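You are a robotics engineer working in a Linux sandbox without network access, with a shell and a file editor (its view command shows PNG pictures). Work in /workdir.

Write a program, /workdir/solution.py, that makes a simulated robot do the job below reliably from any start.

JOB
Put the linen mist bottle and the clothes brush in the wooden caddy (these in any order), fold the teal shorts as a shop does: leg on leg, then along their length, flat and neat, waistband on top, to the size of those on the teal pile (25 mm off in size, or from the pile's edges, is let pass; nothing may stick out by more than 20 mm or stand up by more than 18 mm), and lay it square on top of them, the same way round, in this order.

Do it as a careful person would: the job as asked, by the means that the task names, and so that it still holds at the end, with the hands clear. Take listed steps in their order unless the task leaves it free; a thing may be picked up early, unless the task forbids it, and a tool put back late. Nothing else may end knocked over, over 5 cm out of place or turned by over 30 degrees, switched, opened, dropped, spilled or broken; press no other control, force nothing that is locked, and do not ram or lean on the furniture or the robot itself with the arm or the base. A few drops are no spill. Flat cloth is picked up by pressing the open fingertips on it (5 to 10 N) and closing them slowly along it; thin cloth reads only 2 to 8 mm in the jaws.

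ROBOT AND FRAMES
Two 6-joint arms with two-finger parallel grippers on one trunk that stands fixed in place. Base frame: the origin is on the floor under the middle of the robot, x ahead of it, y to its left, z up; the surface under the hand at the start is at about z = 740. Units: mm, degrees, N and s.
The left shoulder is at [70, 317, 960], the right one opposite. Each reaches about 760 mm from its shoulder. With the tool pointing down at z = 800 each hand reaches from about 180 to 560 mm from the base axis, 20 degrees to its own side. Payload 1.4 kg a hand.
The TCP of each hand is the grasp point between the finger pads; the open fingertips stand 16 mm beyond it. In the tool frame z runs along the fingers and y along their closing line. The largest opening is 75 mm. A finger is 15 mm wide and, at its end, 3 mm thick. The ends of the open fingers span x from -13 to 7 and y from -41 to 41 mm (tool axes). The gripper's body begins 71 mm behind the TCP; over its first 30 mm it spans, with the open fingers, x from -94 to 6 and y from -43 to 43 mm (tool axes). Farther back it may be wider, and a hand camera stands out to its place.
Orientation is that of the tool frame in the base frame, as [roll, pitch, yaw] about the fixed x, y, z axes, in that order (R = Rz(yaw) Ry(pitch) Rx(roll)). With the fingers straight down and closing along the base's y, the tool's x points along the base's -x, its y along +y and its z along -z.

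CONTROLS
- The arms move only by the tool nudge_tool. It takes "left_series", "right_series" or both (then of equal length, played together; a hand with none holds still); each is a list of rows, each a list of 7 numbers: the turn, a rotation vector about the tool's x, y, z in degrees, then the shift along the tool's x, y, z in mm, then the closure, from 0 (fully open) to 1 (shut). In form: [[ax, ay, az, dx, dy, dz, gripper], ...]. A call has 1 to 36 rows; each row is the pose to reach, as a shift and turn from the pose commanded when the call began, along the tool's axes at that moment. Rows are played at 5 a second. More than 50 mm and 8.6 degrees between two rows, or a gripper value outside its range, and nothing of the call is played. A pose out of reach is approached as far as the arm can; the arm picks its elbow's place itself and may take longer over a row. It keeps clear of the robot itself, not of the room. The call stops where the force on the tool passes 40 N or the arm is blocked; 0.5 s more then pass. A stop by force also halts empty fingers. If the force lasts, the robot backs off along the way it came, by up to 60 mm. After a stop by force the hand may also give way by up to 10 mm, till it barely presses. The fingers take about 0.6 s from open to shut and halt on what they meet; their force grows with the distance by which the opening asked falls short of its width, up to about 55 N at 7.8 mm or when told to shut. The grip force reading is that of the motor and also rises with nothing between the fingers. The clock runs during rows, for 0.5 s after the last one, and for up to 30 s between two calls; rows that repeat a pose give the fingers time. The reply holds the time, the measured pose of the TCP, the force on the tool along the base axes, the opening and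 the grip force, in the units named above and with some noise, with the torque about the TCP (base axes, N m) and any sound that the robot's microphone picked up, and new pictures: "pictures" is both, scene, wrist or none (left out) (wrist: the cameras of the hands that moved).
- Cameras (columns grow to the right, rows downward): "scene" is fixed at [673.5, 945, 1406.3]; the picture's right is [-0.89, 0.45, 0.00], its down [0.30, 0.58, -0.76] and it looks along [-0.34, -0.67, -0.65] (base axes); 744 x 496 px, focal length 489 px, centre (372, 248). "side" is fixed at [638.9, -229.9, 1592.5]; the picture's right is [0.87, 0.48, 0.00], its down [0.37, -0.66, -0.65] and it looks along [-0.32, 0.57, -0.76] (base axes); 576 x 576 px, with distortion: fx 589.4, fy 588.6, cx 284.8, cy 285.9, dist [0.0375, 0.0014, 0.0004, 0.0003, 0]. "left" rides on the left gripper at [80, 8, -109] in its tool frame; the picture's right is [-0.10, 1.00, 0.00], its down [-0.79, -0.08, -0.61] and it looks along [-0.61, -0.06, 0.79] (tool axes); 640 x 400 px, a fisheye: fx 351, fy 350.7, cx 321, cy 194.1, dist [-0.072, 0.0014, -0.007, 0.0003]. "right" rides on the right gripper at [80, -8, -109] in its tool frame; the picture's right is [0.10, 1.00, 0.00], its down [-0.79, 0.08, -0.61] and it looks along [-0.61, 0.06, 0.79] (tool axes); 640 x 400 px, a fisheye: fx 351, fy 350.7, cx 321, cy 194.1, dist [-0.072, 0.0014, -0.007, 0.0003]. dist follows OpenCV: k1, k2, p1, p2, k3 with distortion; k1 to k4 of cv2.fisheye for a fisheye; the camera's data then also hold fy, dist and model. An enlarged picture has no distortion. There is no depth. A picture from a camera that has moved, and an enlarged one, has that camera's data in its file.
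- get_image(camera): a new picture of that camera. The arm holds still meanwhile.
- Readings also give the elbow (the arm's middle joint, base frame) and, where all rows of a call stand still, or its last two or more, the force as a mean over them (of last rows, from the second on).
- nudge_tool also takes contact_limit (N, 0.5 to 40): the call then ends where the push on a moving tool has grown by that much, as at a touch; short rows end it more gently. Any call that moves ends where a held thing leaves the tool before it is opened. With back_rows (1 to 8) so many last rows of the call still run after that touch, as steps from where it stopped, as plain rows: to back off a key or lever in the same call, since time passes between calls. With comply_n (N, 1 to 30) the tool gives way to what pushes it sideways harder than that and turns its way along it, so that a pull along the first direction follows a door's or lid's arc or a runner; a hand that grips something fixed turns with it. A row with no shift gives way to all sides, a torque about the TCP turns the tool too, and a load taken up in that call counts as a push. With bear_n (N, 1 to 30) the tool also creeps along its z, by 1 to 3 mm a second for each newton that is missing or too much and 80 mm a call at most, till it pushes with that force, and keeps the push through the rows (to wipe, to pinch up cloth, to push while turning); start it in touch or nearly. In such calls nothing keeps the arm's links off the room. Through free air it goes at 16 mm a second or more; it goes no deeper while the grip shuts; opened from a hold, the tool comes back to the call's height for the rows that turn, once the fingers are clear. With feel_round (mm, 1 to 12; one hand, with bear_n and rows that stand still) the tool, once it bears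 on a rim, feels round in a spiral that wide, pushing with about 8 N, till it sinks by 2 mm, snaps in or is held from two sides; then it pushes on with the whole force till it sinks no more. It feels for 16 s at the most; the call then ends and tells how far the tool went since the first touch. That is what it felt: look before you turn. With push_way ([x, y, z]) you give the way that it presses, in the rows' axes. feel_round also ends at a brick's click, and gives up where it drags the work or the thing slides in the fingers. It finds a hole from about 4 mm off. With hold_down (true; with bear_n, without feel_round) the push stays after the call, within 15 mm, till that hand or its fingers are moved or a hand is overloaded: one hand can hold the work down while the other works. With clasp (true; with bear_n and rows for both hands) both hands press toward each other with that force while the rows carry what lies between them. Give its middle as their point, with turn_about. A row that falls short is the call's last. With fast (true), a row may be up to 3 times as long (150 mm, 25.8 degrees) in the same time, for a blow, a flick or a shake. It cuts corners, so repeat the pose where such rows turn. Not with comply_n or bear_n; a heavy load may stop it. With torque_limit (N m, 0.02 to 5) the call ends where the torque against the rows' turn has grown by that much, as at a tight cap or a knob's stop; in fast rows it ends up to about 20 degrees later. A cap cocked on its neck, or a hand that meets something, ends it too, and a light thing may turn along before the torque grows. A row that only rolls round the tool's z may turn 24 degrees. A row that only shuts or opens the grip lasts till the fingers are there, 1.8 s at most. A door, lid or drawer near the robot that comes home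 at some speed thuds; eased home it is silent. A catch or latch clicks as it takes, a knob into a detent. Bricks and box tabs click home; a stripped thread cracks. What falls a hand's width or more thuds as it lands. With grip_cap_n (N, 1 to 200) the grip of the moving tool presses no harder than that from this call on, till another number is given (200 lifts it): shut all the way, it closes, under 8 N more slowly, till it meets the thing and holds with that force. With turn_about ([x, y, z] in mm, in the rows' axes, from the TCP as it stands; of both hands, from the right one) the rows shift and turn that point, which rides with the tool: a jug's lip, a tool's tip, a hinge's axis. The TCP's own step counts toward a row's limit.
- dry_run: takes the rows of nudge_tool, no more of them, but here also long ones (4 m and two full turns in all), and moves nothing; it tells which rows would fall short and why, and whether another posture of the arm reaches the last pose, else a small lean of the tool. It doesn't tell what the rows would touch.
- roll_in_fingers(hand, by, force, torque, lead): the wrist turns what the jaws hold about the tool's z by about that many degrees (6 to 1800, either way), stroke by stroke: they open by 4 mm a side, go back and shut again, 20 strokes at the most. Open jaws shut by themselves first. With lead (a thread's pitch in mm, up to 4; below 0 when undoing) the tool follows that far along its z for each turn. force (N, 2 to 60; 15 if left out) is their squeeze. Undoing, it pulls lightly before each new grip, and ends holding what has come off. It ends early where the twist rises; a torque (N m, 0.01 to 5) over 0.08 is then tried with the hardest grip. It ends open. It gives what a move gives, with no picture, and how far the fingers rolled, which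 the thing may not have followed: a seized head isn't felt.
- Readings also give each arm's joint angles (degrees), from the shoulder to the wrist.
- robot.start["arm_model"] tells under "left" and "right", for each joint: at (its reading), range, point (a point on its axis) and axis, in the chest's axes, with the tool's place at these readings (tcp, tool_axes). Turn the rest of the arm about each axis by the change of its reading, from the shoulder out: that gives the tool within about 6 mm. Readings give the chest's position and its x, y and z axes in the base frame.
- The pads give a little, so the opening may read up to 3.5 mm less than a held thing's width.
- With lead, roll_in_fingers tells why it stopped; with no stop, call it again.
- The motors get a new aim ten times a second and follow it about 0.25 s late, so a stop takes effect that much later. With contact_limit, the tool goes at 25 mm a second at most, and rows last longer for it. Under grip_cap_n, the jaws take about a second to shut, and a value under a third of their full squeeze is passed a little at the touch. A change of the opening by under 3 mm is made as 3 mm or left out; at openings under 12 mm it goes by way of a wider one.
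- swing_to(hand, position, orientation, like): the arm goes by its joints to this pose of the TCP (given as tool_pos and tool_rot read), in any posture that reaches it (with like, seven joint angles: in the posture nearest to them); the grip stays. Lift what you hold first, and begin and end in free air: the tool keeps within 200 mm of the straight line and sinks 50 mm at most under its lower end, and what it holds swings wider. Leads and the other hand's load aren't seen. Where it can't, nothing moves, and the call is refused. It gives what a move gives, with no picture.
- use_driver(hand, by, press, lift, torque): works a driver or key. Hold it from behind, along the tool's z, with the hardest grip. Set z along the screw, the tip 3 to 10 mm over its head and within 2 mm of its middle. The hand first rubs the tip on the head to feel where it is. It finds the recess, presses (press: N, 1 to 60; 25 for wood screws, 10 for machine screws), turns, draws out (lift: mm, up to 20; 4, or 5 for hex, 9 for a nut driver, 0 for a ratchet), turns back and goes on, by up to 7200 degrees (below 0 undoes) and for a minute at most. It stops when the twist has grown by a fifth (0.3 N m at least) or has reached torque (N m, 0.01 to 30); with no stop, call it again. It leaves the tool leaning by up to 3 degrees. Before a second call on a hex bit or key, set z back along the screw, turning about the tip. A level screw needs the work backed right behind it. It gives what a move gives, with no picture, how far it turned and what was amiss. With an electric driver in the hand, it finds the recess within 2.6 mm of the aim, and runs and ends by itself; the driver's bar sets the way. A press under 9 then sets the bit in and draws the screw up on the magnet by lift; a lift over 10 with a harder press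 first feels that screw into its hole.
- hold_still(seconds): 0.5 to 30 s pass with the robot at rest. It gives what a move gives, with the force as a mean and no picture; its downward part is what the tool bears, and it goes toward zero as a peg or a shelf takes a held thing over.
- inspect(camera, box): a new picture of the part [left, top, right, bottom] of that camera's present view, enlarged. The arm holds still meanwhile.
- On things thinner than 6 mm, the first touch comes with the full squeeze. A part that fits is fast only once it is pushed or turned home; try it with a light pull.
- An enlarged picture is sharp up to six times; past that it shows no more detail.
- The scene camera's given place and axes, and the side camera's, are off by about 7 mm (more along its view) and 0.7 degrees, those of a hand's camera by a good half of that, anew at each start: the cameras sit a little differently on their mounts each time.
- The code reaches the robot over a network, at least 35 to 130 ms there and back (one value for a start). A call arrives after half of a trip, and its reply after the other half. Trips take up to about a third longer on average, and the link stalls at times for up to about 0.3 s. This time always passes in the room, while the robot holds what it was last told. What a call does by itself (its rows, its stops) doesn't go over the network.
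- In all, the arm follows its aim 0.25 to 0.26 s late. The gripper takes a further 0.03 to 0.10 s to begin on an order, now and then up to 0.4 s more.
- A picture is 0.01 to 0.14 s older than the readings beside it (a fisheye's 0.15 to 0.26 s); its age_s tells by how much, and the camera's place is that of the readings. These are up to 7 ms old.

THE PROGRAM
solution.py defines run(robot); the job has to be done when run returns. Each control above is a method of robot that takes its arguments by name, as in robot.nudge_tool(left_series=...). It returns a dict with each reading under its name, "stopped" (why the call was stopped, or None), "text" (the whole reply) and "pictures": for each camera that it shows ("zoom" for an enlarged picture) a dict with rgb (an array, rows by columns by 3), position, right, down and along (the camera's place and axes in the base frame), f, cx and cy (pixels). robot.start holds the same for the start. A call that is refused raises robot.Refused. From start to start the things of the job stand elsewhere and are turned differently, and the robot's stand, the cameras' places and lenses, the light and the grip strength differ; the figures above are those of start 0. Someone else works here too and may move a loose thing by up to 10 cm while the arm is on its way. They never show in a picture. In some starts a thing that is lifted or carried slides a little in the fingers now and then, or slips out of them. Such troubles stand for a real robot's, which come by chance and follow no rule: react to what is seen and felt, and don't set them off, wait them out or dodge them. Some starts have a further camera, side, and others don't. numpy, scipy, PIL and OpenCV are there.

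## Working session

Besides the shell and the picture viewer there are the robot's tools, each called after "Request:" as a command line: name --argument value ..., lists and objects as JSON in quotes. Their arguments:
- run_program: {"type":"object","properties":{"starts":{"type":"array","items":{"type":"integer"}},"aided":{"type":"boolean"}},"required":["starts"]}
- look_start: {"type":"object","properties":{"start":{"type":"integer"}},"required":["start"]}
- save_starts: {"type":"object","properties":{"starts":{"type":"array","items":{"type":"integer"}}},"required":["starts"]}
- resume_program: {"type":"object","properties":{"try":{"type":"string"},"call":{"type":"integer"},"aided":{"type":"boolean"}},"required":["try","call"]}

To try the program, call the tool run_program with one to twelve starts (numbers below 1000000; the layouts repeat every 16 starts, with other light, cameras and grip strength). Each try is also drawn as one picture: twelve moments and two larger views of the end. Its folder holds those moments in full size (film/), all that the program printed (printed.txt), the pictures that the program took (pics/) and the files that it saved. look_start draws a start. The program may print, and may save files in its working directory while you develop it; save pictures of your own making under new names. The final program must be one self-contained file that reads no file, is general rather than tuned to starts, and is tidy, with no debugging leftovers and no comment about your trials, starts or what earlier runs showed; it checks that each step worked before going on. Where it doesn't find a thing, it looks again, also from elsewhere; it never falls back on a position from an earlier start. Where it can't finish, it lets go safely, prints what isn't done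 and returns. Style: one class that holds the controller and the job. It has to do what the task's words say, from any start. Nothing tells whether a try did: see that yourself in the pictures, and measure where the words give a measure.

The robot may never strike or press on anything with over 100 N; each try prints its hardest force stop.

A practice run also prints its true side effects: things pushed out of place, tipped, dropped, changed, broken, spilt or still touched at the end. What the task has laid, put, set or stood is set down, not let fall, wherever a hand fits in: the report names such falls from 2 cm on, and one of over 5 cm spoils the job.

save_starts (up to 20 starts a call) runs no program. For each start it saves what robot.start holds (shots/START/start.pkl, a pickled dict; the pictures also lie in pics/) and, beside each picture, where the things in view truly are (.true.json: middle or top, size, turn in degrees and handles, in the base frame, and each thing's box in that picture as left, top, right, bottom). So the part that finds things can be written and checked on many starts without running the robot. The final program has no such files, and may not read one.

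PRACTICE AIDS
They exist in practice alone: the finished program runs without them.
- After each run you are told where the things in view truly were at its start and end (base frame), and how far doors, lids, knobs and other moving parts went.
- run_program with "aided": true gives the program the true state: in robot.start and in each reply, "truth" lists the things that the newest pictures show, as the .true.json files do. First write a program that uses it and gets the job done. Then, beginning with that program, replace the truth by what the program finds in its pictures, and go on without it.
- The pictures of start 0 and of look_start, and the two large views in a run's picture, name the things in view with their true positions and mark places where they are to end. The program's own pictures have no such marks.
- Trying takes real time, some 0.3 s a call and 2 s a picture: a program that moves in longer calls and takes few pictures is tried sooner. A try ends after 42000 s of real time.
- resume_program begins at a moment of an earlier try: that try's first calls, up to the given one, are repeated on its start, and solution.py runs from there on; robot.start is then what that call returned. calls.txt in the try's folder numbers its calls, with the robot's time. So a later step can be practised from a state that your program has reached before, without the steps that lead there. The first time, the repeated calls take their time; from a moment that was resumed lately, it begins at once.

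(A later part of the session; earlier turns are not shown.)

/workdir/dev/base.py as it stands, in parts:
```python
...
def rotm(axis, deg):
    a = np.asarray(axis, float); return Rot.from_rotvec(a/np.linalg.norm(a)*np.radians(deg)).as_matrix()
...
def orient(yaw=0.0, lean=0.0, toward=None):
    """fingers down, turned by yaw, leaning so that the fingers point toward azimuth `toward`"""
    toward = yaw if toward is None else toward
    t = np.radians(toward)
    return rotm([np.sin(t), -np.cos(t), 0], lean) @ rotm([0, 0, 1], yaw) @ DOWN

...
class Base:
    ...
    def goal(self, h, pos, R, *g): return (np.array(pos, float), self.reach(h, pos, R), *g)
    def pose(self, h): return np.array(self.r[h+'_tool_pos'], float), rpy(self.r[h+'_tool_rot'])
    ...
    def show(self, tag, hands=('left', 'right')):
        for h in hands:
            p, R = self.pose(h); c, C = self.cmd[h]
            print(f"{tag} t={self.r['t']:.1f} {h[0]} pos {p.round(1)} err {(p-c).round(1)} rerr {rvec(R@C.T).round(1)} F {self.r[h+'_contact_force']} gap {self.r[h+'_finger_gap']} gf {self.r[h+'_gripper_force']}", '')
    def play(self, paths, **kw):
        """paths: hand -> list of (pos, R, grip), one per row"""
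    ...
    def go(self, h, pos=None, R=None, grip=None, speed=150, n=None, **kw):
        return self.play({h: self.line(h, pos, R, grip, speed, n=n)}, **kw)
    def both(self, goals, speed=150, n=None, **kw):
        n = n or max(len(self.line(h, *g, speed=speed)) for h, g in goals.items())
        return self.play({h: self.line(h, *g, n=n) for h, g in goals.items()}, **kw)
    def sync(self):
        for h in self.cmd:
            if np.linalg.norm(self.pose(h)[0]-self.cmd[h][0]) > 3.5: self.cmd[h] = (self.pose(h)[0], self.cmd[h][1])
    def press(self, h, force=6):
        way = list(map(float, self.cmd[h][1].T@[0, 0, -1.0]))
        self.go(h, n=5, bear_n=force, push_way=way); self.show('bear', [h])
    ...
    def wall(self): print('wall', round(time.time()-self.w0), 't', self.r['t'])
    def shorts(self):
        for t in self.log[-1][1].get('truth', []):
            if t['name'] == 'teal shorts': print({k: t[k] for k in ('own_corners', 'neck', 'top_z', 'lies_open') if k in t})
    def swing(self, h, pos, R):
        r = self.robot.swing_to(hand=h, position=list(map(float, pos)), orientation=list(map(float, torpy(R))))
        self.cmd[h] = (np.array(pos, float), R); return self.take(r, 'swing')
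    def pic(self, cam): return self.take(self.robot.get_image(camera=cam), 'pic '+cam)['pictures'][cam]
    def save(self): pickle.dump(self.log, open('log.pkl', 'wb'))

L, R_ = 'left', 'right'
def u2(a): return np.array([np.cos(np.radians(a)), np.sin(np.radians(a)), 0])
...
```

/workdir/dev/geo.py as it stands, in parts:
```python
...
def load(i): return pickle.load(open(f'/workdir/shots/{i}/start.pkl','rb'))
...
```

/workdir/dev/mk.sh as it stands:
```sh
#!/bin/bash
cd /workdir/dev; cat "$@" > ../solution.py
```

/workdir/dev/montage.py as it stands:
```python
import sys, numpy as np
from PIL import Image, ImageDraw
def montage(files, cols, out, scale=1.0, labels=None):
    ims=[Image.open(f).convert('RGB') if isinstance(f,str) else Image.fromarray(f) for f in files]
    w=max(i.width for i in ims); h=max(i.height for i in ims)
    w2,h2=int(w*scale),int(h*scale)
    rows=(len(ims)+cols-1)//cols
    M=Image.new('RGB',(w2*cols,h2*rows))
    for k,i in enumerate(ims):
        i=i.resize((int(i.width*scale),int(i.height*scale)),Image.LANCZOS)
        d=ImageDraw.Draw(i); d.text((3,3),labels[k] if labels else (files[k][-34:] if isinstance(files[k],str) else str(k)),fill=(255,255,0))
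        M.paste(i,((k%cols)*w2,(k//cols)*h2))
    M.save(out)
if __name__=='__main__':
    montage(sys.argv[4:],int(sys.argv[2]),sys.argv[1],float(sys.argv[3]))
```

View /workdir/dev/m1.png

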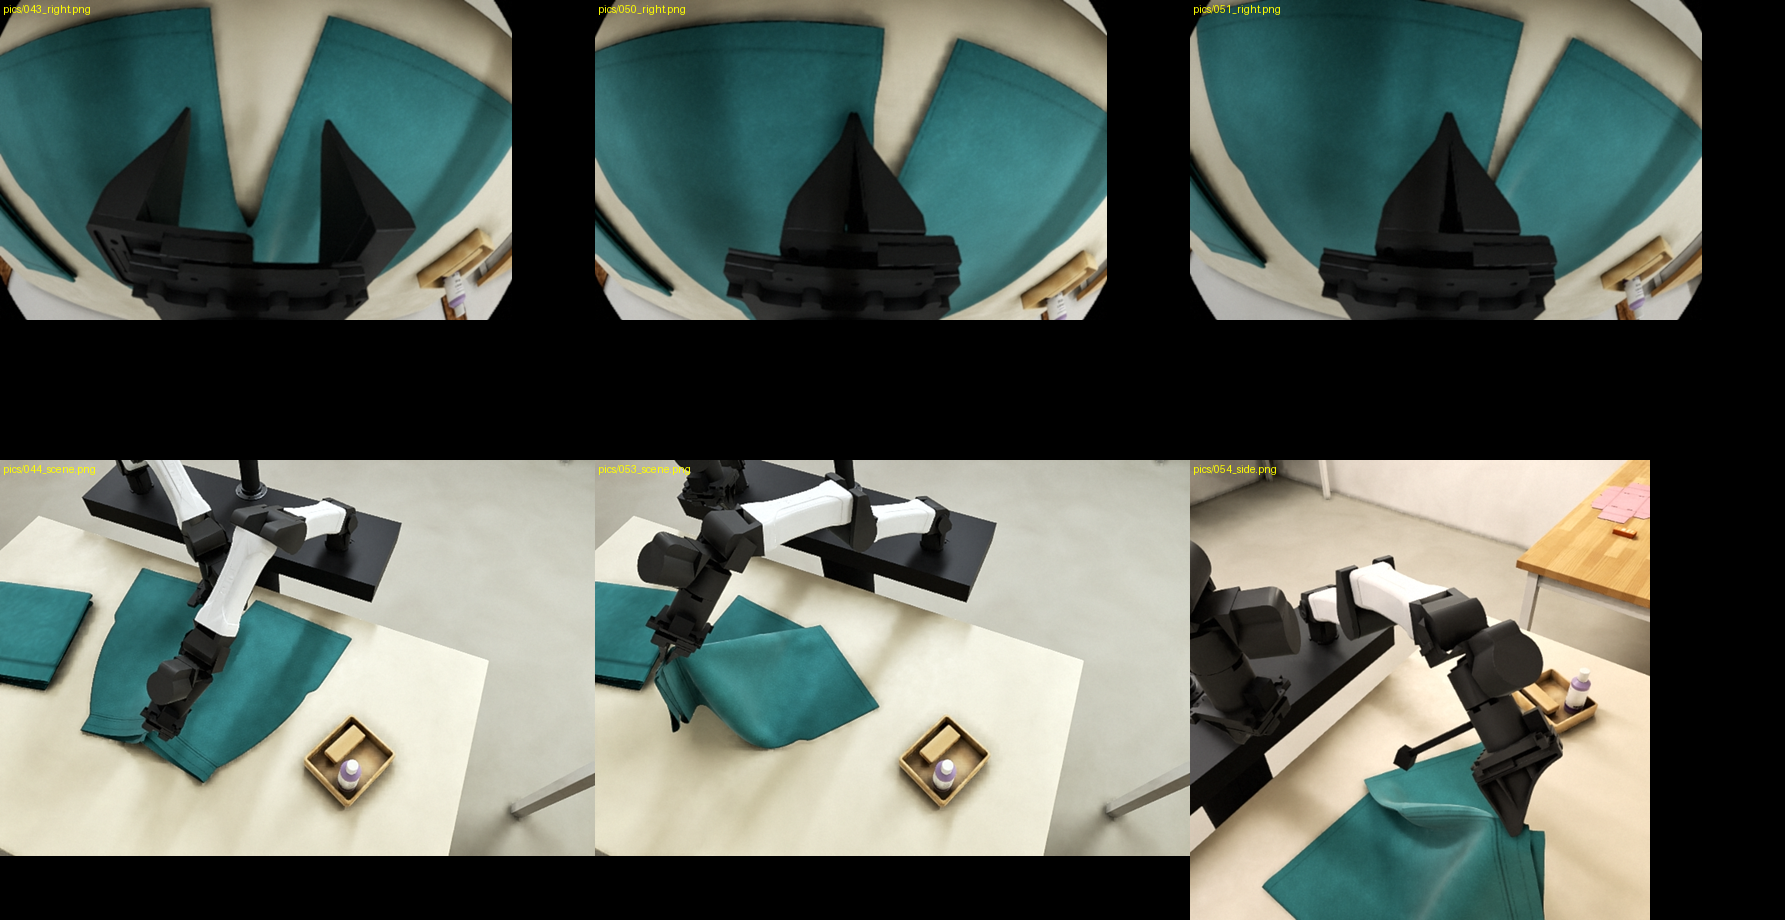

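```bash
cd /workdir/dev; python3 - <<'EOF'
import pickle
L=pickle.load(open('../runs/008_start4/log.pkl','rb'))
std=set(L[0][1])
for tag,r,c in L[3:16]:
    print(tag,r.get('t'),{k:v for k,v in r.items() if k not in std and 'allow' not in k and k!='truth'})
EOF
cat > e6.py <<'EOF'
def run(robot):
    j = Base(robot); h = R_
    def rep(tag):
        print(tag, j.r['t'], 'gap', j.r[h+'_finger_gap'], 'gf', j.r[h+'_gripper_force'], 'F', j.r[h+'_contact_force'], j.pose(h)[0])
    j.swing(h, [300, -450, 800], orient(0)); rep('start')
    for n in (1, 8):
        j.go(h, grip=1, n=n); rep(f'air close {n}'); j.go(h, n=3); rep(' wait'); j.go(h, grip=0, n=1); rep(' open')
    j.go(h, j.cmd[h][0]+[0, 0, -8], grip=1, n=8); rep('air close moving 1mm/row'); j.go(h, grip=0, n=1); rep(' open')
    for mode in ('one', 'eight', 'wiggle', 'bear1', 'bear8', 'two-step'):
        j.go(h, [300, -450, 766], orient(0)); j.press(h); rep(mode)
        c, C = j.cmd[h]
        if mode == 'one': j.go(h, grip=1, n=1)
        if mode == 'eight': j.go(h, grip=1, n=8)
        if mode == 'wiggle': j.play({h: [(c+[1.0*(k % 2), 0, 0], C, k/8) for k in range(1, 9)]})
        if mode == 'bear1': j.go(h, grip=1, n=1, bear_n=6)
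        if mode == 'bear8': j.go(h, grip=1, n=8, bear_n=6)
        if mode == 'two-step': j.go(h, grip=0.85, n=1); rep(' half'); j.go(h, grip=1, n=1)
        rep(' closed')
        j.go(h, [300, -450, 780]); rep(' lifted'); j.go(h, grip=0, n=1); j.sync()
EOF
./mk.sh base.py e6.py
```

```text
play 39.0 {'t': 39.0, 'left_tool_pos': [656.2, 98.7, 766.3], 'left_tool_rot': [177.7, 41.9, 177.9], 'left_contact_force': [-7.9, 3.3, 2.0], 'left_wrist_torque': [0.0, 0.1, -0.06], 'left_finger_gap': 56.6, 'left_gripper_force': 0.2, 'left_joint angles': [21.6, 70.2, 0.0, 50.4, 19.9, 105.2, 15.0], 'left_elbow': [309.9, 201.1, 1049.1], 'right_tool_pos': [290.0, -51.1, 830.6], 'right_tool_rot': [178.1, 0.2, -175.8], 'right_contact_force': [-2.6, -2.1, 0.6], 'right_wrist_torque': [-0.02, -0.01, 0.03], 'right_finger_gap': 74.9, 'right_gripper_force': 0.1, 'right_joint angles': [42.0, 28.4, 0.0, 104.0, 46.2, 88.6, 37.9], 'right_elbow': [167.9, -202.1, 1192.0], 'chest position': [0.1, 0.1, 959.9], 'chest axes': [[1.0, 0.0, 0.0], [0.0, 1.0, 0.0], [0.0, 0.0, 1.0]]}
play 40.6 {'t': 40.6, 'left_tool_pos': [661.4, 96.5, 762.9], 'left_tool_rot': [178.3, 43.2, 178.4], 'left_contact_force': [-7.8, 3.7, 7.4], 'left_mean force': [-5.91, 2.23, 6.16], 'left_wrist_torque': [-0.09, 0.11, -0.1], 'left_finger_gap': 56.6, 'left_gripper_force': 0.0, 'left_joint angles': [21.6, 71.0, 0.0, 50.2, 17.7, 105.2, 15.0], 'left_elbow': [311.0, 201.1, 1045.7], 'right_tool_pos': [290.1, -51.1, 830.6], 'right_tool_rot': [178.1, 0.2, -175.8], 'right_contact_force': [-2.0, -2.4, 0.5], 'right_mean force': [-2.33, -1.9, 0.36], 'right_wrist_torque': [-0.05, 0.0, 0.05], 'right_finger_gap': 74.9, 'right_gripper_force': 0.1, 'right_joint angles': [42.0, 28.4, 0.0, 104.0, 46.2, 88.6, 37.9], 'right_elbow': [167.9, -202.1, 1192.0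], 'chest position': [0.0, 0.1, 959.9], 'chest axes': [[1.0, 0.0, 0.0002], [0.0, 1.0, 0.0], [-0.0002, 0.0, 1.0]]}
play 49.0 {'t': 49.0, 'left_tool_pos': [665.2, 96.6, 763.8], 'left_tool_rot': [178.5, 44.2, 179.0], 'left_contact_force': [0.5, -0.7, 4.1], 'left_wrist_torque': [0.01, 0.03, -0.05], 'left_finger_gap': 6.5, 'left_gripper_force': 10.3, 'left_joint angles': [21.6, 71.4, 0.0, 49.7, 17.0, 105.7, 15.2], 'left_elbow': [311.0, 200.0, 1044.0], 'right_tool_pos': [290.2, -51.0, 830.5], 'right_tool_rot': [178.1, 0.2, -175.8], 'right_contact_force': [-1.5, -1.6, 0.8], 'right_wrist_torque': [-0.01, -0.03, 0.02], 'right_finger_gap': 74.9, 'right_gripper_force': 0.1, 'right_joint angles': [42.0, 28.5, 0.0, 104.0, 46.2, 88.6, 37.9], 'right_elbow': [167.9, -202.1, 1192.0], 'chest position': [0.0, 0.1, 959.9], 'chest axes': [[1.0, 0.0, 0.0001], [0.0, 1.0, 0.0], [-0.0001, 0.0, 1.0]]}
play 49.8 {'t': 49.8, 'left_tool_pos': [665.2, 96.6, 763.8], 'left_tool_rot': [178.5, 44.2, 179.0], 'left_contact_force': [-0.3, -0.9, 4.5], 'left_mean force': [-0.58, -0.11, 4.39], 'left_wrist_torque': [0.04, 0.05, -0.05], 'left_finger_gap': 6.5, 'left_gripper_force': 10.4, 'left_joint angles': [21.6, 71.4, 0.0, 49.7, 17.0, 105.7, 15.2], 'left_elbow': [311.0, 200.0, 1044.0], 'right_tool_pos': [290.2, -51.0, 830.5], 'right_tool_rot': [178.1, 0.2, -175.8], 'right_contact_force': [-1.5, -1.0, 0.5], 'right_mean force': [-1.74, -1.38, 0.57], 'right_wrist_torque': [-0.07, 0.01, 0.04], 'right_finger_gap': 74.9, 'right_gripper_force': 0.1, 'right_joint angles': [42.0, 28.5, 0.0, 104.0, 46.2, 88.6, 37.9], 'right_elbow': [167.9, -202.1, 1192.0], 'chest position': [0.0, 0.1, 959.9], 'chest axes': [[1.0, 0.0, 0.0001], [0.0, 1.0, 0.0], [-0.0001, 0.0, 1.0]]}
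play 50.8 {'t': 50.8, 'left_tool_pos': [661.1, 99.0, 780.6], 'left_tool_rot': [177.4, 41.9, 178.3], 'left_contact_force': [-0.8, 0.1, -3.5], 'left_wrist_torque': [0.0, -0.09, 0.01], 'left_finger_gap': 6.1, 'left_gripper_force': 8.6, 'left_joint angles': [21.5, 70.6, 0.0, 46.2, 23.8, 105.6, 15.2], 'left_elbow': [310.1, 201.0, 1047.9], 'right_tool_pos': [290.2, -50.9, 830.5], 'right_tool_rot': [178.1, 0.2, -175.8], 'right_contact_force': [-1.4, -0.8, -0.1], 'right_wrist_torque': [-0.03, -0.01, 0.01], 'right_finger_gap': 74.9, 'right_gripper_force': 0.0, 'right_joint angles': [42.0, 28.5, 0.0, 104.0, 46.2, 88.6, 37.9], 'right_elbow': [167.9, -202.1, 1192.0], 'chest position': [0.1, 0.1, 959.9], 'chest axes': [[1.0, 0.0, 0.0], [0.0, 1.0, 0.0], [0.0, 0.0, 1.0]]}
play 52.5 {'t': 52.5, 'left_tool_pos': [660.1, 101.9, 812.7], 'left_tool_rot': [-138.1, 32.8, -153.7], 'left_contact_force': [11.6, -3.3, -3.6], 'left_wrist_torque': [0.15, 0.04, 0.0], 'left_finger_gap': 6.1, 'left_gripper_force': 8.3, 'left_joint angles': [12.1, 60.2, 0.0, 67.6, 2.8, 74.2, 32.9], 'left_elbow': [304.0, 248.1, 1091.0], 'right_tool_pos': [290.2, -50.9, 830.5], 'right_tool_rot': [178.1, 0.2, -175.9], 'right_contact_force': [-1.1, -0.8, 0.6], 'right_wrist_torque': [0.0, -0.01, 0.05], 'right_finger_gap': 74.9, 'right_gripper_force': 0.1, 'right_joint angles': [42.0, 28.5, 0.0, 104.0, 46.2, 88.6, 37.9], 'right_elbow': [167.9, -202.1, 1192.0], 'chest position': [0.1, 0.1, 959.9], 'chest axes': [[1.0, 0.0, 0.0], [0.0, 1.0, 0.0], [0.0, 0.0, 1.0]]}
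play 54.3 {'t': 54.3, 'left_tool_pos': [660.0, 102.1, 812.3], 'left_tool_rot': [-138.2, 32.8, -153.7], 'left_contact_force': [7.4, -1.7, -2.4], 'left_wrist_torque': [0.08, 0.05, -0.01], 'left_finger_gap': 6.1, 'left_gripper_force': 7.3, 'left_joint angles': [12.1, 60.2, 0.0, 67.6, 2.8, 74.2, 32.9], 'left_elbow': [304.0, 248.1, 1091.0], 'right_tool_pos': [288.4, 98.4, 791.9], 'right_tool_rot': [177.7, 0.0, -175.8], 'right_contact_force': [-4.9, -8.7, 1.6], 'right_wrist_torque': [0.07, 0.01, 0.05], 'right_finger_gap': 74.9, 'right_gripper_force': 0.1, 'right_joint angles': [55.4, 55.5, 0.0, 66.1, 56.6, 88.6, 51.2], 'right_elbow': [195.0, -104.0, 1109.1], 'chest position': [0.1, 0.1, 959.9], 'chest axes': [[1.0, 0.0, 0.0], [0.0, 1.0, 0.0], [0.0, 0.0, 1.0]]}
pic right None {}
pic scene None {}
play 55.3 {'t': 55.3, 'left_tool_pos': [659.9, 102.1, 812.4], 'left_tool_rot': [-138.2, 32.8, -153.7], 'left_contact_force': [6.1, -1.6, -3.0], 'left_wrist_torque': [0.11, 0.01, 0.03], 'left_finger_gap': 6.1, 'left_gripper_force': 7.6, 'left_joint angles': [12.1, 60.2, 0.0, 67.6, 2.8, 74.2, 32.9], 'left_elbow': [304.0, 248.1, 1091.0], 'right_tool_pos': [288.3, 97.1, 767.9], 'right_tool_rot': [177.8, -0.1, -175.9], 'right_contact_force': [-2.7, -1.9, 2.5], 'right_wrist_torque': [-0.05, 0.1, 0.0], 'right_finger_gap': 74.9, 'right_gripper_force': 0.1, 'right_joint angles': [55.3, 57.6, 0.0, 67.9, 52.8, 88.6, 51.2], 'right_elbow': [198.0, -99.9, 1102.0], 'chest position': [0.1, 0.1, 959.9], 'chest axes': [[1.0, 0.0, 0.0], [0.0, 1.0, 0.0], [0.0, 0.0, 1.0]]}
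play 56.9 {'t': 56.9, 'left_tool_pos': [659.9, 102.1, 812.4], 'left_tool_rot': [-138.2, 32.8, -153.7], 'left_contact_force': [6.2, -0.1, -3.2], 'left_mean force': [6.59, -1.56, -2.58], 'left_wrist_torque': [0.11, 0.04, -0.03], 'left_finger_gap': 6.1, 'left_gripper_force': 7.6, 'left_joint angles': [12.1, 60.2, 0.0, 67.6, 2.8, 74.2, 32.9], 'left_elbow': [304.0, 248.1, 1091.0], 'right_tool_pos': [287.6, 96.5, 761.6], 'right_tool_rot': [178.0, -0.3, -175.9], 'right_contact_force': [-2.6, -3.9, 8.4], 'right_mean force': [-1.94, -2.64, 6.06], 'right_wrist_torque': [-0.27, -0.04, 0.02], 'right_finger_gap': 74.9, 'right_gripper_force': 0.0, 'right_joint angles': [55.3, 58.3, 0.0, 68.1, 52.2, 88.6, 51.2], 'right_elbow': [199.0, -99.0, 1099.0], 'chest position': [0.0, 0.1, 959.9], 'chest axes': [[1.0, 0.0, 0.0001], [0.0, 1.0, 0.0], [-0.0001, 0.0, 1.0]]}
play 64.5 {'t': 64.5, 'left_tool_pos': [660.0, 102.1, 812.8], 'left_tool_rot': [-138.1, 32.8, -153.6], 'left_contact_force': [5.3, -0.7, -1.7], 'left_wrist_torque': [0.07, 0.05, -0.02], 'left_finger_gap': 6.1, 'left_gripper_force': 7.4, 'left_joint angles': [12.1, 60.1, 0.0, 67.6, 2.8, 74.2, 32.9], 'left_elbow': [302.9, 248.0, 1092.0], 'right_tool_pos': [284.6, 89.4, 761.5], 'right_tool_rot': [179.4, -1.3, -175.6], 'right_contact_force': [-2.4, -4.6, 8.6], 'right_wrist_torque': [-0.09, -0.08, -0.03], 'right_finger_gap': 0.0, 'right_gripper_force': 2.4, 'right_joint angles': [55.2, 58.4, 0.0, 68.1, 53.9, 88.6, 50.8], 'right_elbow': [199.9, -98.8, 1097.9], 'chest position': [0.0, 0.1, 959.9], 'chest axes': [[1.0, 0.0, 0.0001], [0.0, 1.0, 0.0], [-0.0001, 0.0, 1.0]]}
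play 65.3 {'t': 65.3, 'left_tool_pos': [660.0, 102.1, 812.9], 'left_tool_rot': [-138.1, 32.8, -153.6], 'left_contact_force': [3.5, -1.1, -2.7], 'left_mean force': [4.23, -1.22, -2.32], 'left_wrist_torque': [0.11, 0.04, -0.03], 'left_finger_gap': 6.1, 'left_gripper_force': 7.4, 'left_joint angles': [12.1, 60.1, 0.0, 67.6, 2.8, 74.2, 32.9], 'left_elbow': [302.9, 248.0, 1092.0], 'right_tool_pos': [284.6, 89.4, 761.5], 'right_tool_rot': [179.4, -1.3, -175.6], 'right_contact_force': [-1.8, -4.6, 6.8], 'right_mean force': [-2.27, -4.42, 7.79], 'right_wrist_torque': [-0.13, -0.06, -0.01], 'right_finger_gap': 0.0, 'right_gripper_force': 2.2, 'right_joint angles': [55.2, 58.4, 0.0, 68.1, 53.9, 88.6, 50.8], 'right_elbow': [199.9, -98.8, 1097.9], 'chest position': [0.0, 0.1, 959.9], 'chest axes': [[1.0, 0.0, 0.0001], [0.0, 1.0, 0.0], [-0.0001, 0.0, 1.0]]}
```

Request:
run_program --starts '[4]' --aided true

```text
start 4: the program ran to its end; ended at 55 s after 40 calls; force stops 0; side effects: none; picture: runs/009_start4/film.png
truly, at the start (base frame, mm): linen mist bottle middle [400.0, 465.0, 799.0], turned -82.0 degrees; wooden caddy top [556.0, 512.0, 746.0], turned -114.0 degrees; clothes brush middle [377.0, 578.0, 754.0], turned 20.0 degrees; teal shorts middle [458.0, 100.0, 743.0], its own corners (two of the hem, then the upper outer ends) [[220.0, 417.0, 746.0], [220.0, -217.0, 746.0], [700.0, -98.0, 747.0], [699.0, 295.0, 751.0]], the middle of its top edge [700.0, 100.0, 742.0], 100% lying open; wooden caddy middle [556.0, 512.0, 757.0], turned -114.0 degrees
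truly, at the end (base frame, mm): linen mist bottle middle [400.0, 465.0, 799.0], turned -82.0 degrees; wooden caddy top [556.0, 512.0, 746.0], turned -114.0 degrees; clothes brush middle [377.0, 578.0, 754.0], turned 20.0 degrees; teal shorts middle [458.0, 100.0, 743.0], its own corners (two of the hem, then the upper outer ends) [[220.0, 417.0, 746.0], [220.0, -217.0, 746.0], [700.0, -98.0, 747.0], [699.0, 295.0, 751.0]], the middle of its top edge [700.0, 100.0, 742.0], 100% lying open; folded teal shorts middle [560.0, -382.0, 764.0], turned -76.0 degrees; folded teal shorts middle [556.0, -387.0, 748.0], turned -78.0 degrees; wooden caddy middle [556.0, 512.0, 757.0], turned -114.0 degrees
 799.7]
 open 5.7 gap 74.5 gf 0.1 F [0.6, 0.3, -0.2] [ 299.7 -449.9  799.7]
air close 8 9.5 gap 0.0 gf 43.8 F [0.6, 0.1, 1.0] [ 299.8 -450.5  799.7]
 wait 10.7 gap 0.0 gf 42.7 F [0.3, -0.3, -0.2] [ 299.8 -450.5  799.6]
 open 11.9 gap 74.9 gf 0.1 F [0.0, 0.2, 0.4] [ 300.  -450.3  799.7]
air close moving 1mm/row 14.1 gap 0.0 gf 43.8 F [-3.1, 0.8, 1.1] [ 298.8 -449.6  792.4]
 open 15.3 gap 74.9 gf 0.1 F [0.5, 0.8, 0.5] [ 298.6 -449.7  792.5]
bear t=17.7 r pos [ 298.9 -449.8  757. ] err [-1.1  0.2  3. ] rerr [0.1 0.3 0.1] F [-2.3, 1.2, 2.5] gap 74.9 gf 0.0 
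one 17.7 gap 74.9 gf 0.0 F [-2.3, 1.2, 2.5] [ 298.9 -449.8  757. ]
 closed 18.9 gap 0.0 gf 43.9 F [-2.7, 1.3, 2.2] [ 299.3 -449.7  756.4]
 lifted 19.7 gap 0.0 gf 45.0 F [1.7, -0.8, -4.4] [ 299.2 -450.1  781.4]
bear t=23.2 r pos [ 298.8 -450.4  761.1] err [-1.2 -0.4  3. ] rerr [ 0.3  0.3 -0.1] F [-3.5, 1.5, 0.9] gap 74.9 gf 0.1 
eight 23.2 gap 74.9 gf 0.1 F [-3.5, 1.5, 0.9] [ 298.8 -450.4  761.1]
 closed 25.6 gap 0.0 gf 43.9 F [0.1, -0.2, 1.1] [ 299.3 -450.9  760.6]
 lifted 26.4 gap 0.0 gf 44.1 F [-0.4, 0.4, -2.0] [ 298.5 -450.1  780.5]
bear t=30.2 r pos [ 299.4 -451.3  759.9] err [-0.6 -1.3  3. ] rerr [ 0.1 -0.  -0.2] F [0.2, 0.4, 2.3] gap 74.9 gf 0.1 
wiggle 30.2 gap 74.9 gf 0.1 F [0.2, 0.4, 2.3] [ 299.4 -451.3  759.9]
 closed 32.4 gap 0.0 gf 44.6 F [1.9, -0.2, -1.0] [ 299.3 -451.5  759. ]
 lifted 33.2 gap 0.0 gf 44.5 F [1.5, 0.3, -2.9] [ 299.7 -450.6  781. ]
bear t=36.8 r pos [ 298.5 -451.2  761. ] err [-1.5 -1.2  3. ] rerr [ 0.1  0.2 -0.2] F [-0.6, 1.0, 2.5] gap 74.9 gf 0.1 
bear1 36.8 gap 74.9 gf 0.1 F [-0.6, 1.0, 2.5] [ 298.5 -451.2  761. ]
 closed 38.0 gap 0.0 gf 44.3 F [-0.3, 0.1, 0.3] [ 298.6 -451.4  759.9]
 lifted 38.8 gap 0.0 gf 44.6 F [1.1, 0.1, -3.8] [ 298.5 -451.3  781.9]
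bear t=42.3 r pos [ 298.3 -451.3  761.2] err [-1.7 -1.3  3. ] rerr [-0.   0.2  0. ] F [0.1, -0.2, 2.8] gap 74.9 gf 0.0 
bear8 42.3 gap 74.9 gf 0.0 F [0.1, -0.2, 2.8] [ 298.3 -451.3  761.2]
 closed 46.1 gap 0.0 gf 40.2 F [-2.8, 1.7, 10.5] [ 298.3 -447.7  755.3]
 lifted 46.9 gap 0.0 gf 40.8 F [0.2, 0.4, -4.3] [ 299.4 -449.   777.8]
bear t=50.5 r pos [ 297.6 -449.9  756.9] err [-2.4  0.1  3. ] rerr [ 0.2 -0.1 -0.1] F [-3.2, 2.0, 3.4] gap 74.9 gf 0.1 
two-step 50.5 gap 74.9 gf 0.1 F [-3.2, 2.0, 3.4] [ 297.6 -449.9  756.9]
 half 51.7 gap 11.8 gf 0.3 F [2.6, -0.4, 0.3] [ 297.5 -448.7  756.2]
 closed 52.6 gap 0.0 gf 44.8 F [-3.8, 1.7, 1.6] [ 297.8 -450.1  756.3]
 lifted 53.4 gap 0.0 gf 44.6 F [1.6, -0.5, -3.2] [ 297.8 -450.5  780.2]
```

```bash
cd /workdir/runs; grep -v ^bear\  $(ls -d * | tail -1)/printed.txt | head -16
```

```text
start 1.7 gap 74.9 gf 0.0 F [3.7, -1.1, -0.8] [ 299.1 -450.5  799.4]
air close 1 3.3 gap 0.0 gf 44.6 F [-1.4, 0.4, -0.7] [ 299.3 -449.7  799.7]
 wait 4.5 gap 0.0 gf 44.9 F [-1.1, 0.8, -0.3] [ 299.4 -449.7  799.7]
 open 5.7 gap 74.5 gf 0.1 F [0.6, 0.3, -0.2] [ 299.7 -449.9  799.7]
air close 8 9.5 gap 0.0 gf 43.8 F [0.6, 0.1, 1.0] [ 299.8 -450.5  799.7]
 wait 10.7 gap 0.0 gf 42.7 F [0.3, -0.3, -0.2] [ 299.8 -450.5  799.6]
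 open 11.9 gap 74.9 gf 0.1 F [0.0, 0.2, 0.4] [ 300.  -450.3  799.7]
air close moving 1mm/row 14.1 gap 0.0 gf 43.8 F [-3.1, 0.8, 1.1] [ 298.8 -449.6  792.4]
 open 15.3 gap 74.9 gf 0.1 F [0.5, 0.8, 0.5] [ 298.6 -449.7  792.5]
one 17.7 gap 74.9 gf 0.0 F [-2.3, 1.2, 2.5] [ 298.9 -449.8  757. ]
 closed 18.9 gap 0.0 gf 43.9 F [-2.7, 1.3, 2.2] [ 299.3 -449.7  756.4]
 lifted 19.7 gap 0.0 gf 45.0 F [1.7, -0.8, -4.4] [ 299.2 -450.1  781.4]
eight 23.2 gap 74.9 gf 0.1 F [-3.5, 1.5, 0.9] [ 298.8 -450.4  761.1]
 closed 25.6 gap 0.0 gf 43.9 F [0.1, -0.2, 1.1] [ 299.3 -450.9  760.6]
 lifted 26.4 gap 0.0 gf 44.1 F [-0.4, 0.4, -2.0] [ 298.5 -450.1  780.5]
wiggle 30.2 gap 74.9 gf 0.1 F [0.2, 0.4, 2.3] [ 299.4 -451.3  759.9]
```

```bash
cd /workdir/dev
cat > e7.py <<'EOF'
def run(robot):
    j = Base(robot)
    fixR = rotm([1,0,0], 1.8)@rotm([0,0,1], 4)
    j.go(R_, [300, 97, 800], fixR@orient(0))
    for z in (850, 880):
        j.go(L, [662, 100, z]); j.pic(R_); j.show('lift', [L])
    j.go(R_, [310, 97, 764])
    j.go(R_, n=10, bear_n=8); j.show('bear', [R_]); j.pic(R_)
    for g in (0.3, 0.6, 0.85):
        c, C = j.cmd[R_]; g0 = j.grip[R_]
        j.play({R_: [(c+[1.0*(k % 2), 0, 0], C, g0+(g-g0)*k/4) for k in range(1, 5)]}, pictures='wrist'); j.show('close', [R_])
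    j.go(R_, grip=1, n=1); j.show('shut', [R_])
    j.go(R_, [310, 97, 800], pictures='both'); j.show('lift', [R_])
    j.wall()
EOF
./mk.sh base.py e7.py
```

```text
(no output)
```

Request:
resume_program --try "008_start4" --call 32 --aided true

```text
start 4: the program ran to its end; ended at 68 s after 13 calls; force stops 0; side effects: shorts teal is still touched; picture: runs/010_start4/film.png
truly, at the start (base frame, mm): linen mist bottle middle [400.0, 465.0, 799.0], turned -82.0 degrees; wooden caddy top [556.0, 512.0, 746.0], turned -114.0 degrees; clothes brush middle [377.0, 578.0, 754.0], turned 20.0 degrees; teal shorts middle [458.0, 100.0, 743.0], its own corners (two of the hem, then the upper outer ends) [[220.0, 417.0, 746.0], [220.0, -217.0, 746.0], [700.0, -98.0, 747.0], [699.0, 295.0, 751.0]], the middle of its top edge [700.0, 100.0, 742.0], 100% lying open; wooden caddy middle [556.0, 512.0, 757.0], turned -114.0 degrees
truly, at the end (base frame, mm): linen mist bottle middle [602.0, 523.0, 805.0], turned -84.0 degrees; wooden caddy top [556.0, 512.0, 746.0], turned -114.0 degrees; clothes brush middle [533.0, 494.0, 760.0], turned -25.0 degrees; teal shorts middle [492.0, 97.0, 762.0], its own corners (two of the hem, then the upper outer ends) [[274.0, 372.0, 744.0], [269.0, -169.0, 751.0], [735.0, -11.0, 742.0], [734.0, 192.0, 747.0]], the middle of its top edge [698.0, 109.0, 873.0], 80% lying open; wooden caddy middle [556.0, 512.0, 757.0], turned -114.0 degrees
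lift t=55.3 l pos [660.6  99.1 850.4] err [-1.4 -0.9  0.4] rerr [-0.  -0.1 -0.1] F [-2.1, -0.2, -3.6] gap 6.1 gf 7.4 
lift t=56.2 l pos [659.9  99.  879.7] err [-2.1 -1.  -0.3] rerr [-0.1 -0.2 -0.1] F [0.1, 0.3, -2.9] gap 6.1 gf 7.9 
bear t=59.9 r pos [307.5  98.6 760.8] err [-2.5  1.4  3. ] rerr [-0.   0.4 -0.2] F [-3.5, -4.6, 11.9] gap 74.9 gf 0.0 
close t=61.4 r pos [306.2  97.4 760.8] err [-3.8  0.2  3. ] rerr [-0.4  0.8 -0.1] F [2.1, 4.5, 11.1] gap 50.9 gf 1.0 
close t=63.4 r pos [305.6  98.3 760.8] err [-4.4  1.1  3. ] rerr [0.  1.1 0. ] F [4.2, 4.7, 10.3] gap 29.6 gf 0.1 
STOP stopped in row 4 (right hand): the held thing left the tool; the comma
close t=65.7 r pos [305.4 100.7 762.9] err [0. 0. 0.] rerr [0. 0. 0.] F [-4.3, -5.5, 2.5] gap 14.1 gf 0.4 
shut t=66.7 r pos [305.6 102.2 762.8] err [ 0.2  1.5 -0.1] rerr [ 0.5  0.  -0.1] F [1.0, 1.6, 2.2] gap 2.3 gf 58.0 
lift t=67.7 r pos [309.1  98.3 794.5] err [-0.9  1.3 -5.5] rerr [ 0.2  0.1 -0.4] F [4.7, 4.2, -2.3] gap 2.3 gf 57.5 
wall 122 t 67.7
```

```bash
cd /workdir/runs; d=$(ls -d * | tail -1); python3 ../dev/montage.py ../dev/m1.png 3 0.8 $(ls $d/pics/*right.png | tail -7) $(ls $d/pics/*scene.png | tail -1)
```

```text
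(no output)
```

View /workdir/dev/m1.png

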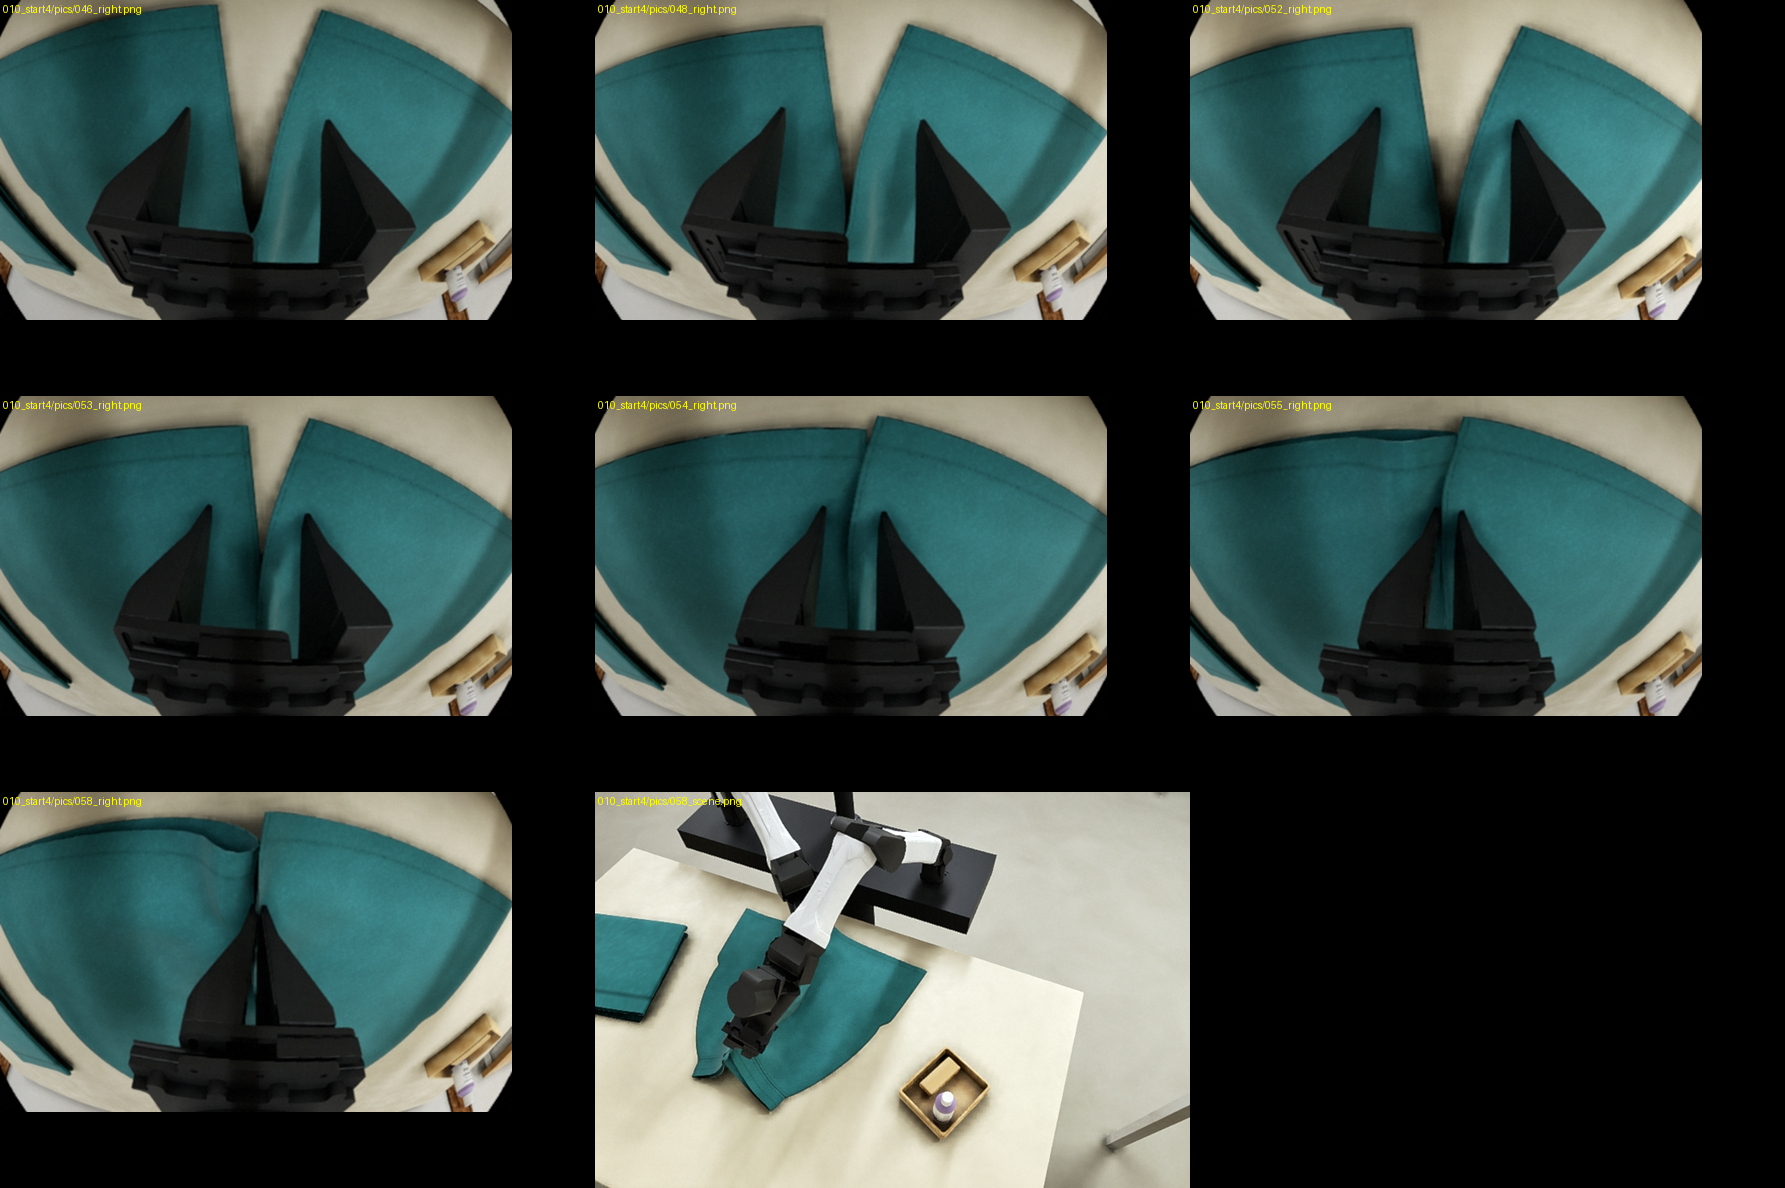

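```bash
cd /workdir/dev; tail -1 ../runs/010_start4/calls.txt; cat > e8.py <<'EOF'
def run(robot):
    j = Base(robot)
    fixR = rotm([1,0,0], 1.8)@rotm([0,0,1], 4)
    def at(M, th, z, roll=-35):
        d = 182*u2(th); M = np.r_[M, z]
        return {L: j.goal(L, M+d, rotm(u2(th), roll)@orient(th, 42)), R_: j.goal(R_, M-d, fixR@orient(th, 0))}
    j.both(at([480, 70], 8, 900), pictures='scene'); j.show('lift'); j.sync()
    j.both(at([465, -20], 15, 1040), pictures='both'); j.show('lift'); j.sync()
    j.pic('side'); j.shorts(); j.wall()
    j.both(at([470, 95], 15, 915), pictures='scene'); j.show('lay')
    j.both(at([468, 215], 15, 790), pictures='scene'); j.show('lay')
    j.both(at([466, 240], 15, 772)); j.show('lay')
    g = at([465, 250], 15, 775)
    j.both({h: (*v, 0.5) for h, v in g.items()}, n=3)
    j.both(at([465, 250], 15, 860))
    j.swing(R_, [300, -300, 950], orient(0)); j.swing(L, [250, 450, 950], orient(0))
    j.pic('scene'); j.shorts(); j.pic('side')
    j.save(); j.wall()
EOF
./mk.sh base.py e8.py
```

```text
45 67.7 s nudge_tool
```

Request:
resume_program --try "010_start4" --call 45 --aided true

```text
start 4: the program ran to its end; ended at 82 s after 12 calls; force stops 0; side effects: none; picture: runs/011_start4/film.png
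truly, at the start (base frame, mm): linen mist bottle middle [400.0, 465.0, 799.0], turned -82.0 degrees; wooden caddy top [556.0, 512.0, 746.0], turned -114.0 degrees; clothes brush middle [377.0, 578.0, 754.0], turned 20.0 degrees; teal shorts middle [458.0, 100.0, 743.0], its own corners (two of the hem, then the upper outer ends) [[220.0, 417.0, 746.0], [220.0, -217.0, 746.0], [700.0, -98.0, 747.0], [699.0, 295.0, 751.0]], the middle of its top edge [700.0, 100.0, 742.0], 100% lying open; wooden caddy middle [556.0, 512.0, 757.0], turned -114.0 degrees
truly, at the end (base frame, mm): linen mist bottle middle [602.0, 523.0, 805.0], turned -84.0 degrees; wooden caddy top [556.0, 512.0, 746.0], turned -114.0 degrees; clothes brush middle [533.0, 494.0, 760.0], turned -25.0 degrees; teal shorts middle [461.0, 142.0, 747.0], its own corners (two of the hem, then the upper outer ends) [[224.0, 11.0, 754.0], [254.0, -71.0, 750.0], [714.0, 105.0, 756.0], [691.0, 112.0, 743.0]], the middle of its top edge [683.0, 299.0, 751.0], 53% lying open; folded teal shorts middle [560.0, -382.0, 764.0], turned -76.0 degrees; folded teal shorts middle [556.0, -387.0, 748.0], turned -78.0 degrees; wooden caddy middle [556.0, 512.0, 757.0], turned -114.0 degrees
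lift t=69.3 l pos [658.3  95.7 898. ] err [-1.9  0.4 -2. ] rerr [ 0.3  0.4 -0.4] F [-7.5, 1.7, -2.4] gap 6.1 gf 6.8 
lift t=69.3 r pos [300.7  45.7 901. ] err [0.9 1.  1. ] rerr [-0.3 -0.5 -0.1] F [5.8, 7.6, -1.3] gap 2.3 gf 58.2 
lift t=71.3 l pos [ 637.8   28.6 1036. ] err [-3.   1.5 -4. ] rerr [ 0.4  0.5 -0.7] F [10.7, -4.8, 1.8] gap 6.1 gf 7.7 
lift t=71.3 r pos [ 291.6  -67.8 1040.7] err [ 2.4 -0.7  0.7] rerr [-0.6 -0.7 -0.1] F [0.6, 1.4, -3.5] gap 2.3 gf 57.8 
{'own_corners': [[252.0, -87.0, 753.0], [265.0, -139.0, 768.0], [685.0, 10.0, 840.0], [661.0, 57.0, 839.0]], 'neck': [675.0, 44.0, 1025.0], 'top_z': 1042.0, 'lies_open': 0.15}
wall 51 t 71.3
lay t=73.4 l pos [646.9 140.9 917.4] err [ 1.1 -1.2  2.4] rerr [0.1 0.7 0.2] F [1.2, -0.1, 0.8] gap 6.1 gf 7.6 
lay t=73.4 r pos [296.2  47.6 918.3] err [ 2.  -0.3  3.3] rerr [-0.2 -0.5  0.1] F [-5.2, -9.9, -2.6] gap 2.3 gf 58.3 
lay t=75.2 l pos [645.2 260.  796.2] err [ 1.4 -2.1  6.2] rerr [-0.4  0.4  0.1] F [-8.5, -0.7, 3.4] gap 6.1 gf 7.0 
lay t=75.2 r pos [292.8 164.7 795.3] err [ 0.6 -3.2  5.3] rerr [-0.5 -0.2  0.1] F [-3.1, -4.4, 2.9] gap 2.3 gf 57.7 
lay t=76.2 l pos [643.8 283.  776.3] err [ 2.  -4.1  4.3] rerr [-0.6  0.4 -0. ] F [-9.5, -2.3, 3.3] gap 6.1 gf 7.5 
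lay t=76.2 r pos [290.4 189.  771.7] err [ 0.2 -3.9 -0.3] rerr [-0.8  0.2  0.2] F [1.0, 2.4, -1.2] gap 2.3 gf 57.8 
{'own_corners': [[224.0, 11.0, 754.0], [254.0, -71.0, 750.0], [714.0, 105.0, 756.0], [691.0, 112.0, 743.0]], 'neck': [683.0, 299.0, 751.0], 'top_z': 776.0, 'lies_open': 0.53}
wall 169 t 81.8
```

```bash
cd /workdir/runs; d=$(ls -d * | tail -1); python3 ../dev/montage.py ../dev/m1.png 3 0.8 $(ls $d/pics/*scene.png | tail -4) $(ls $d/pics/*side.png | tail -2)
```

```text
(no output)
```

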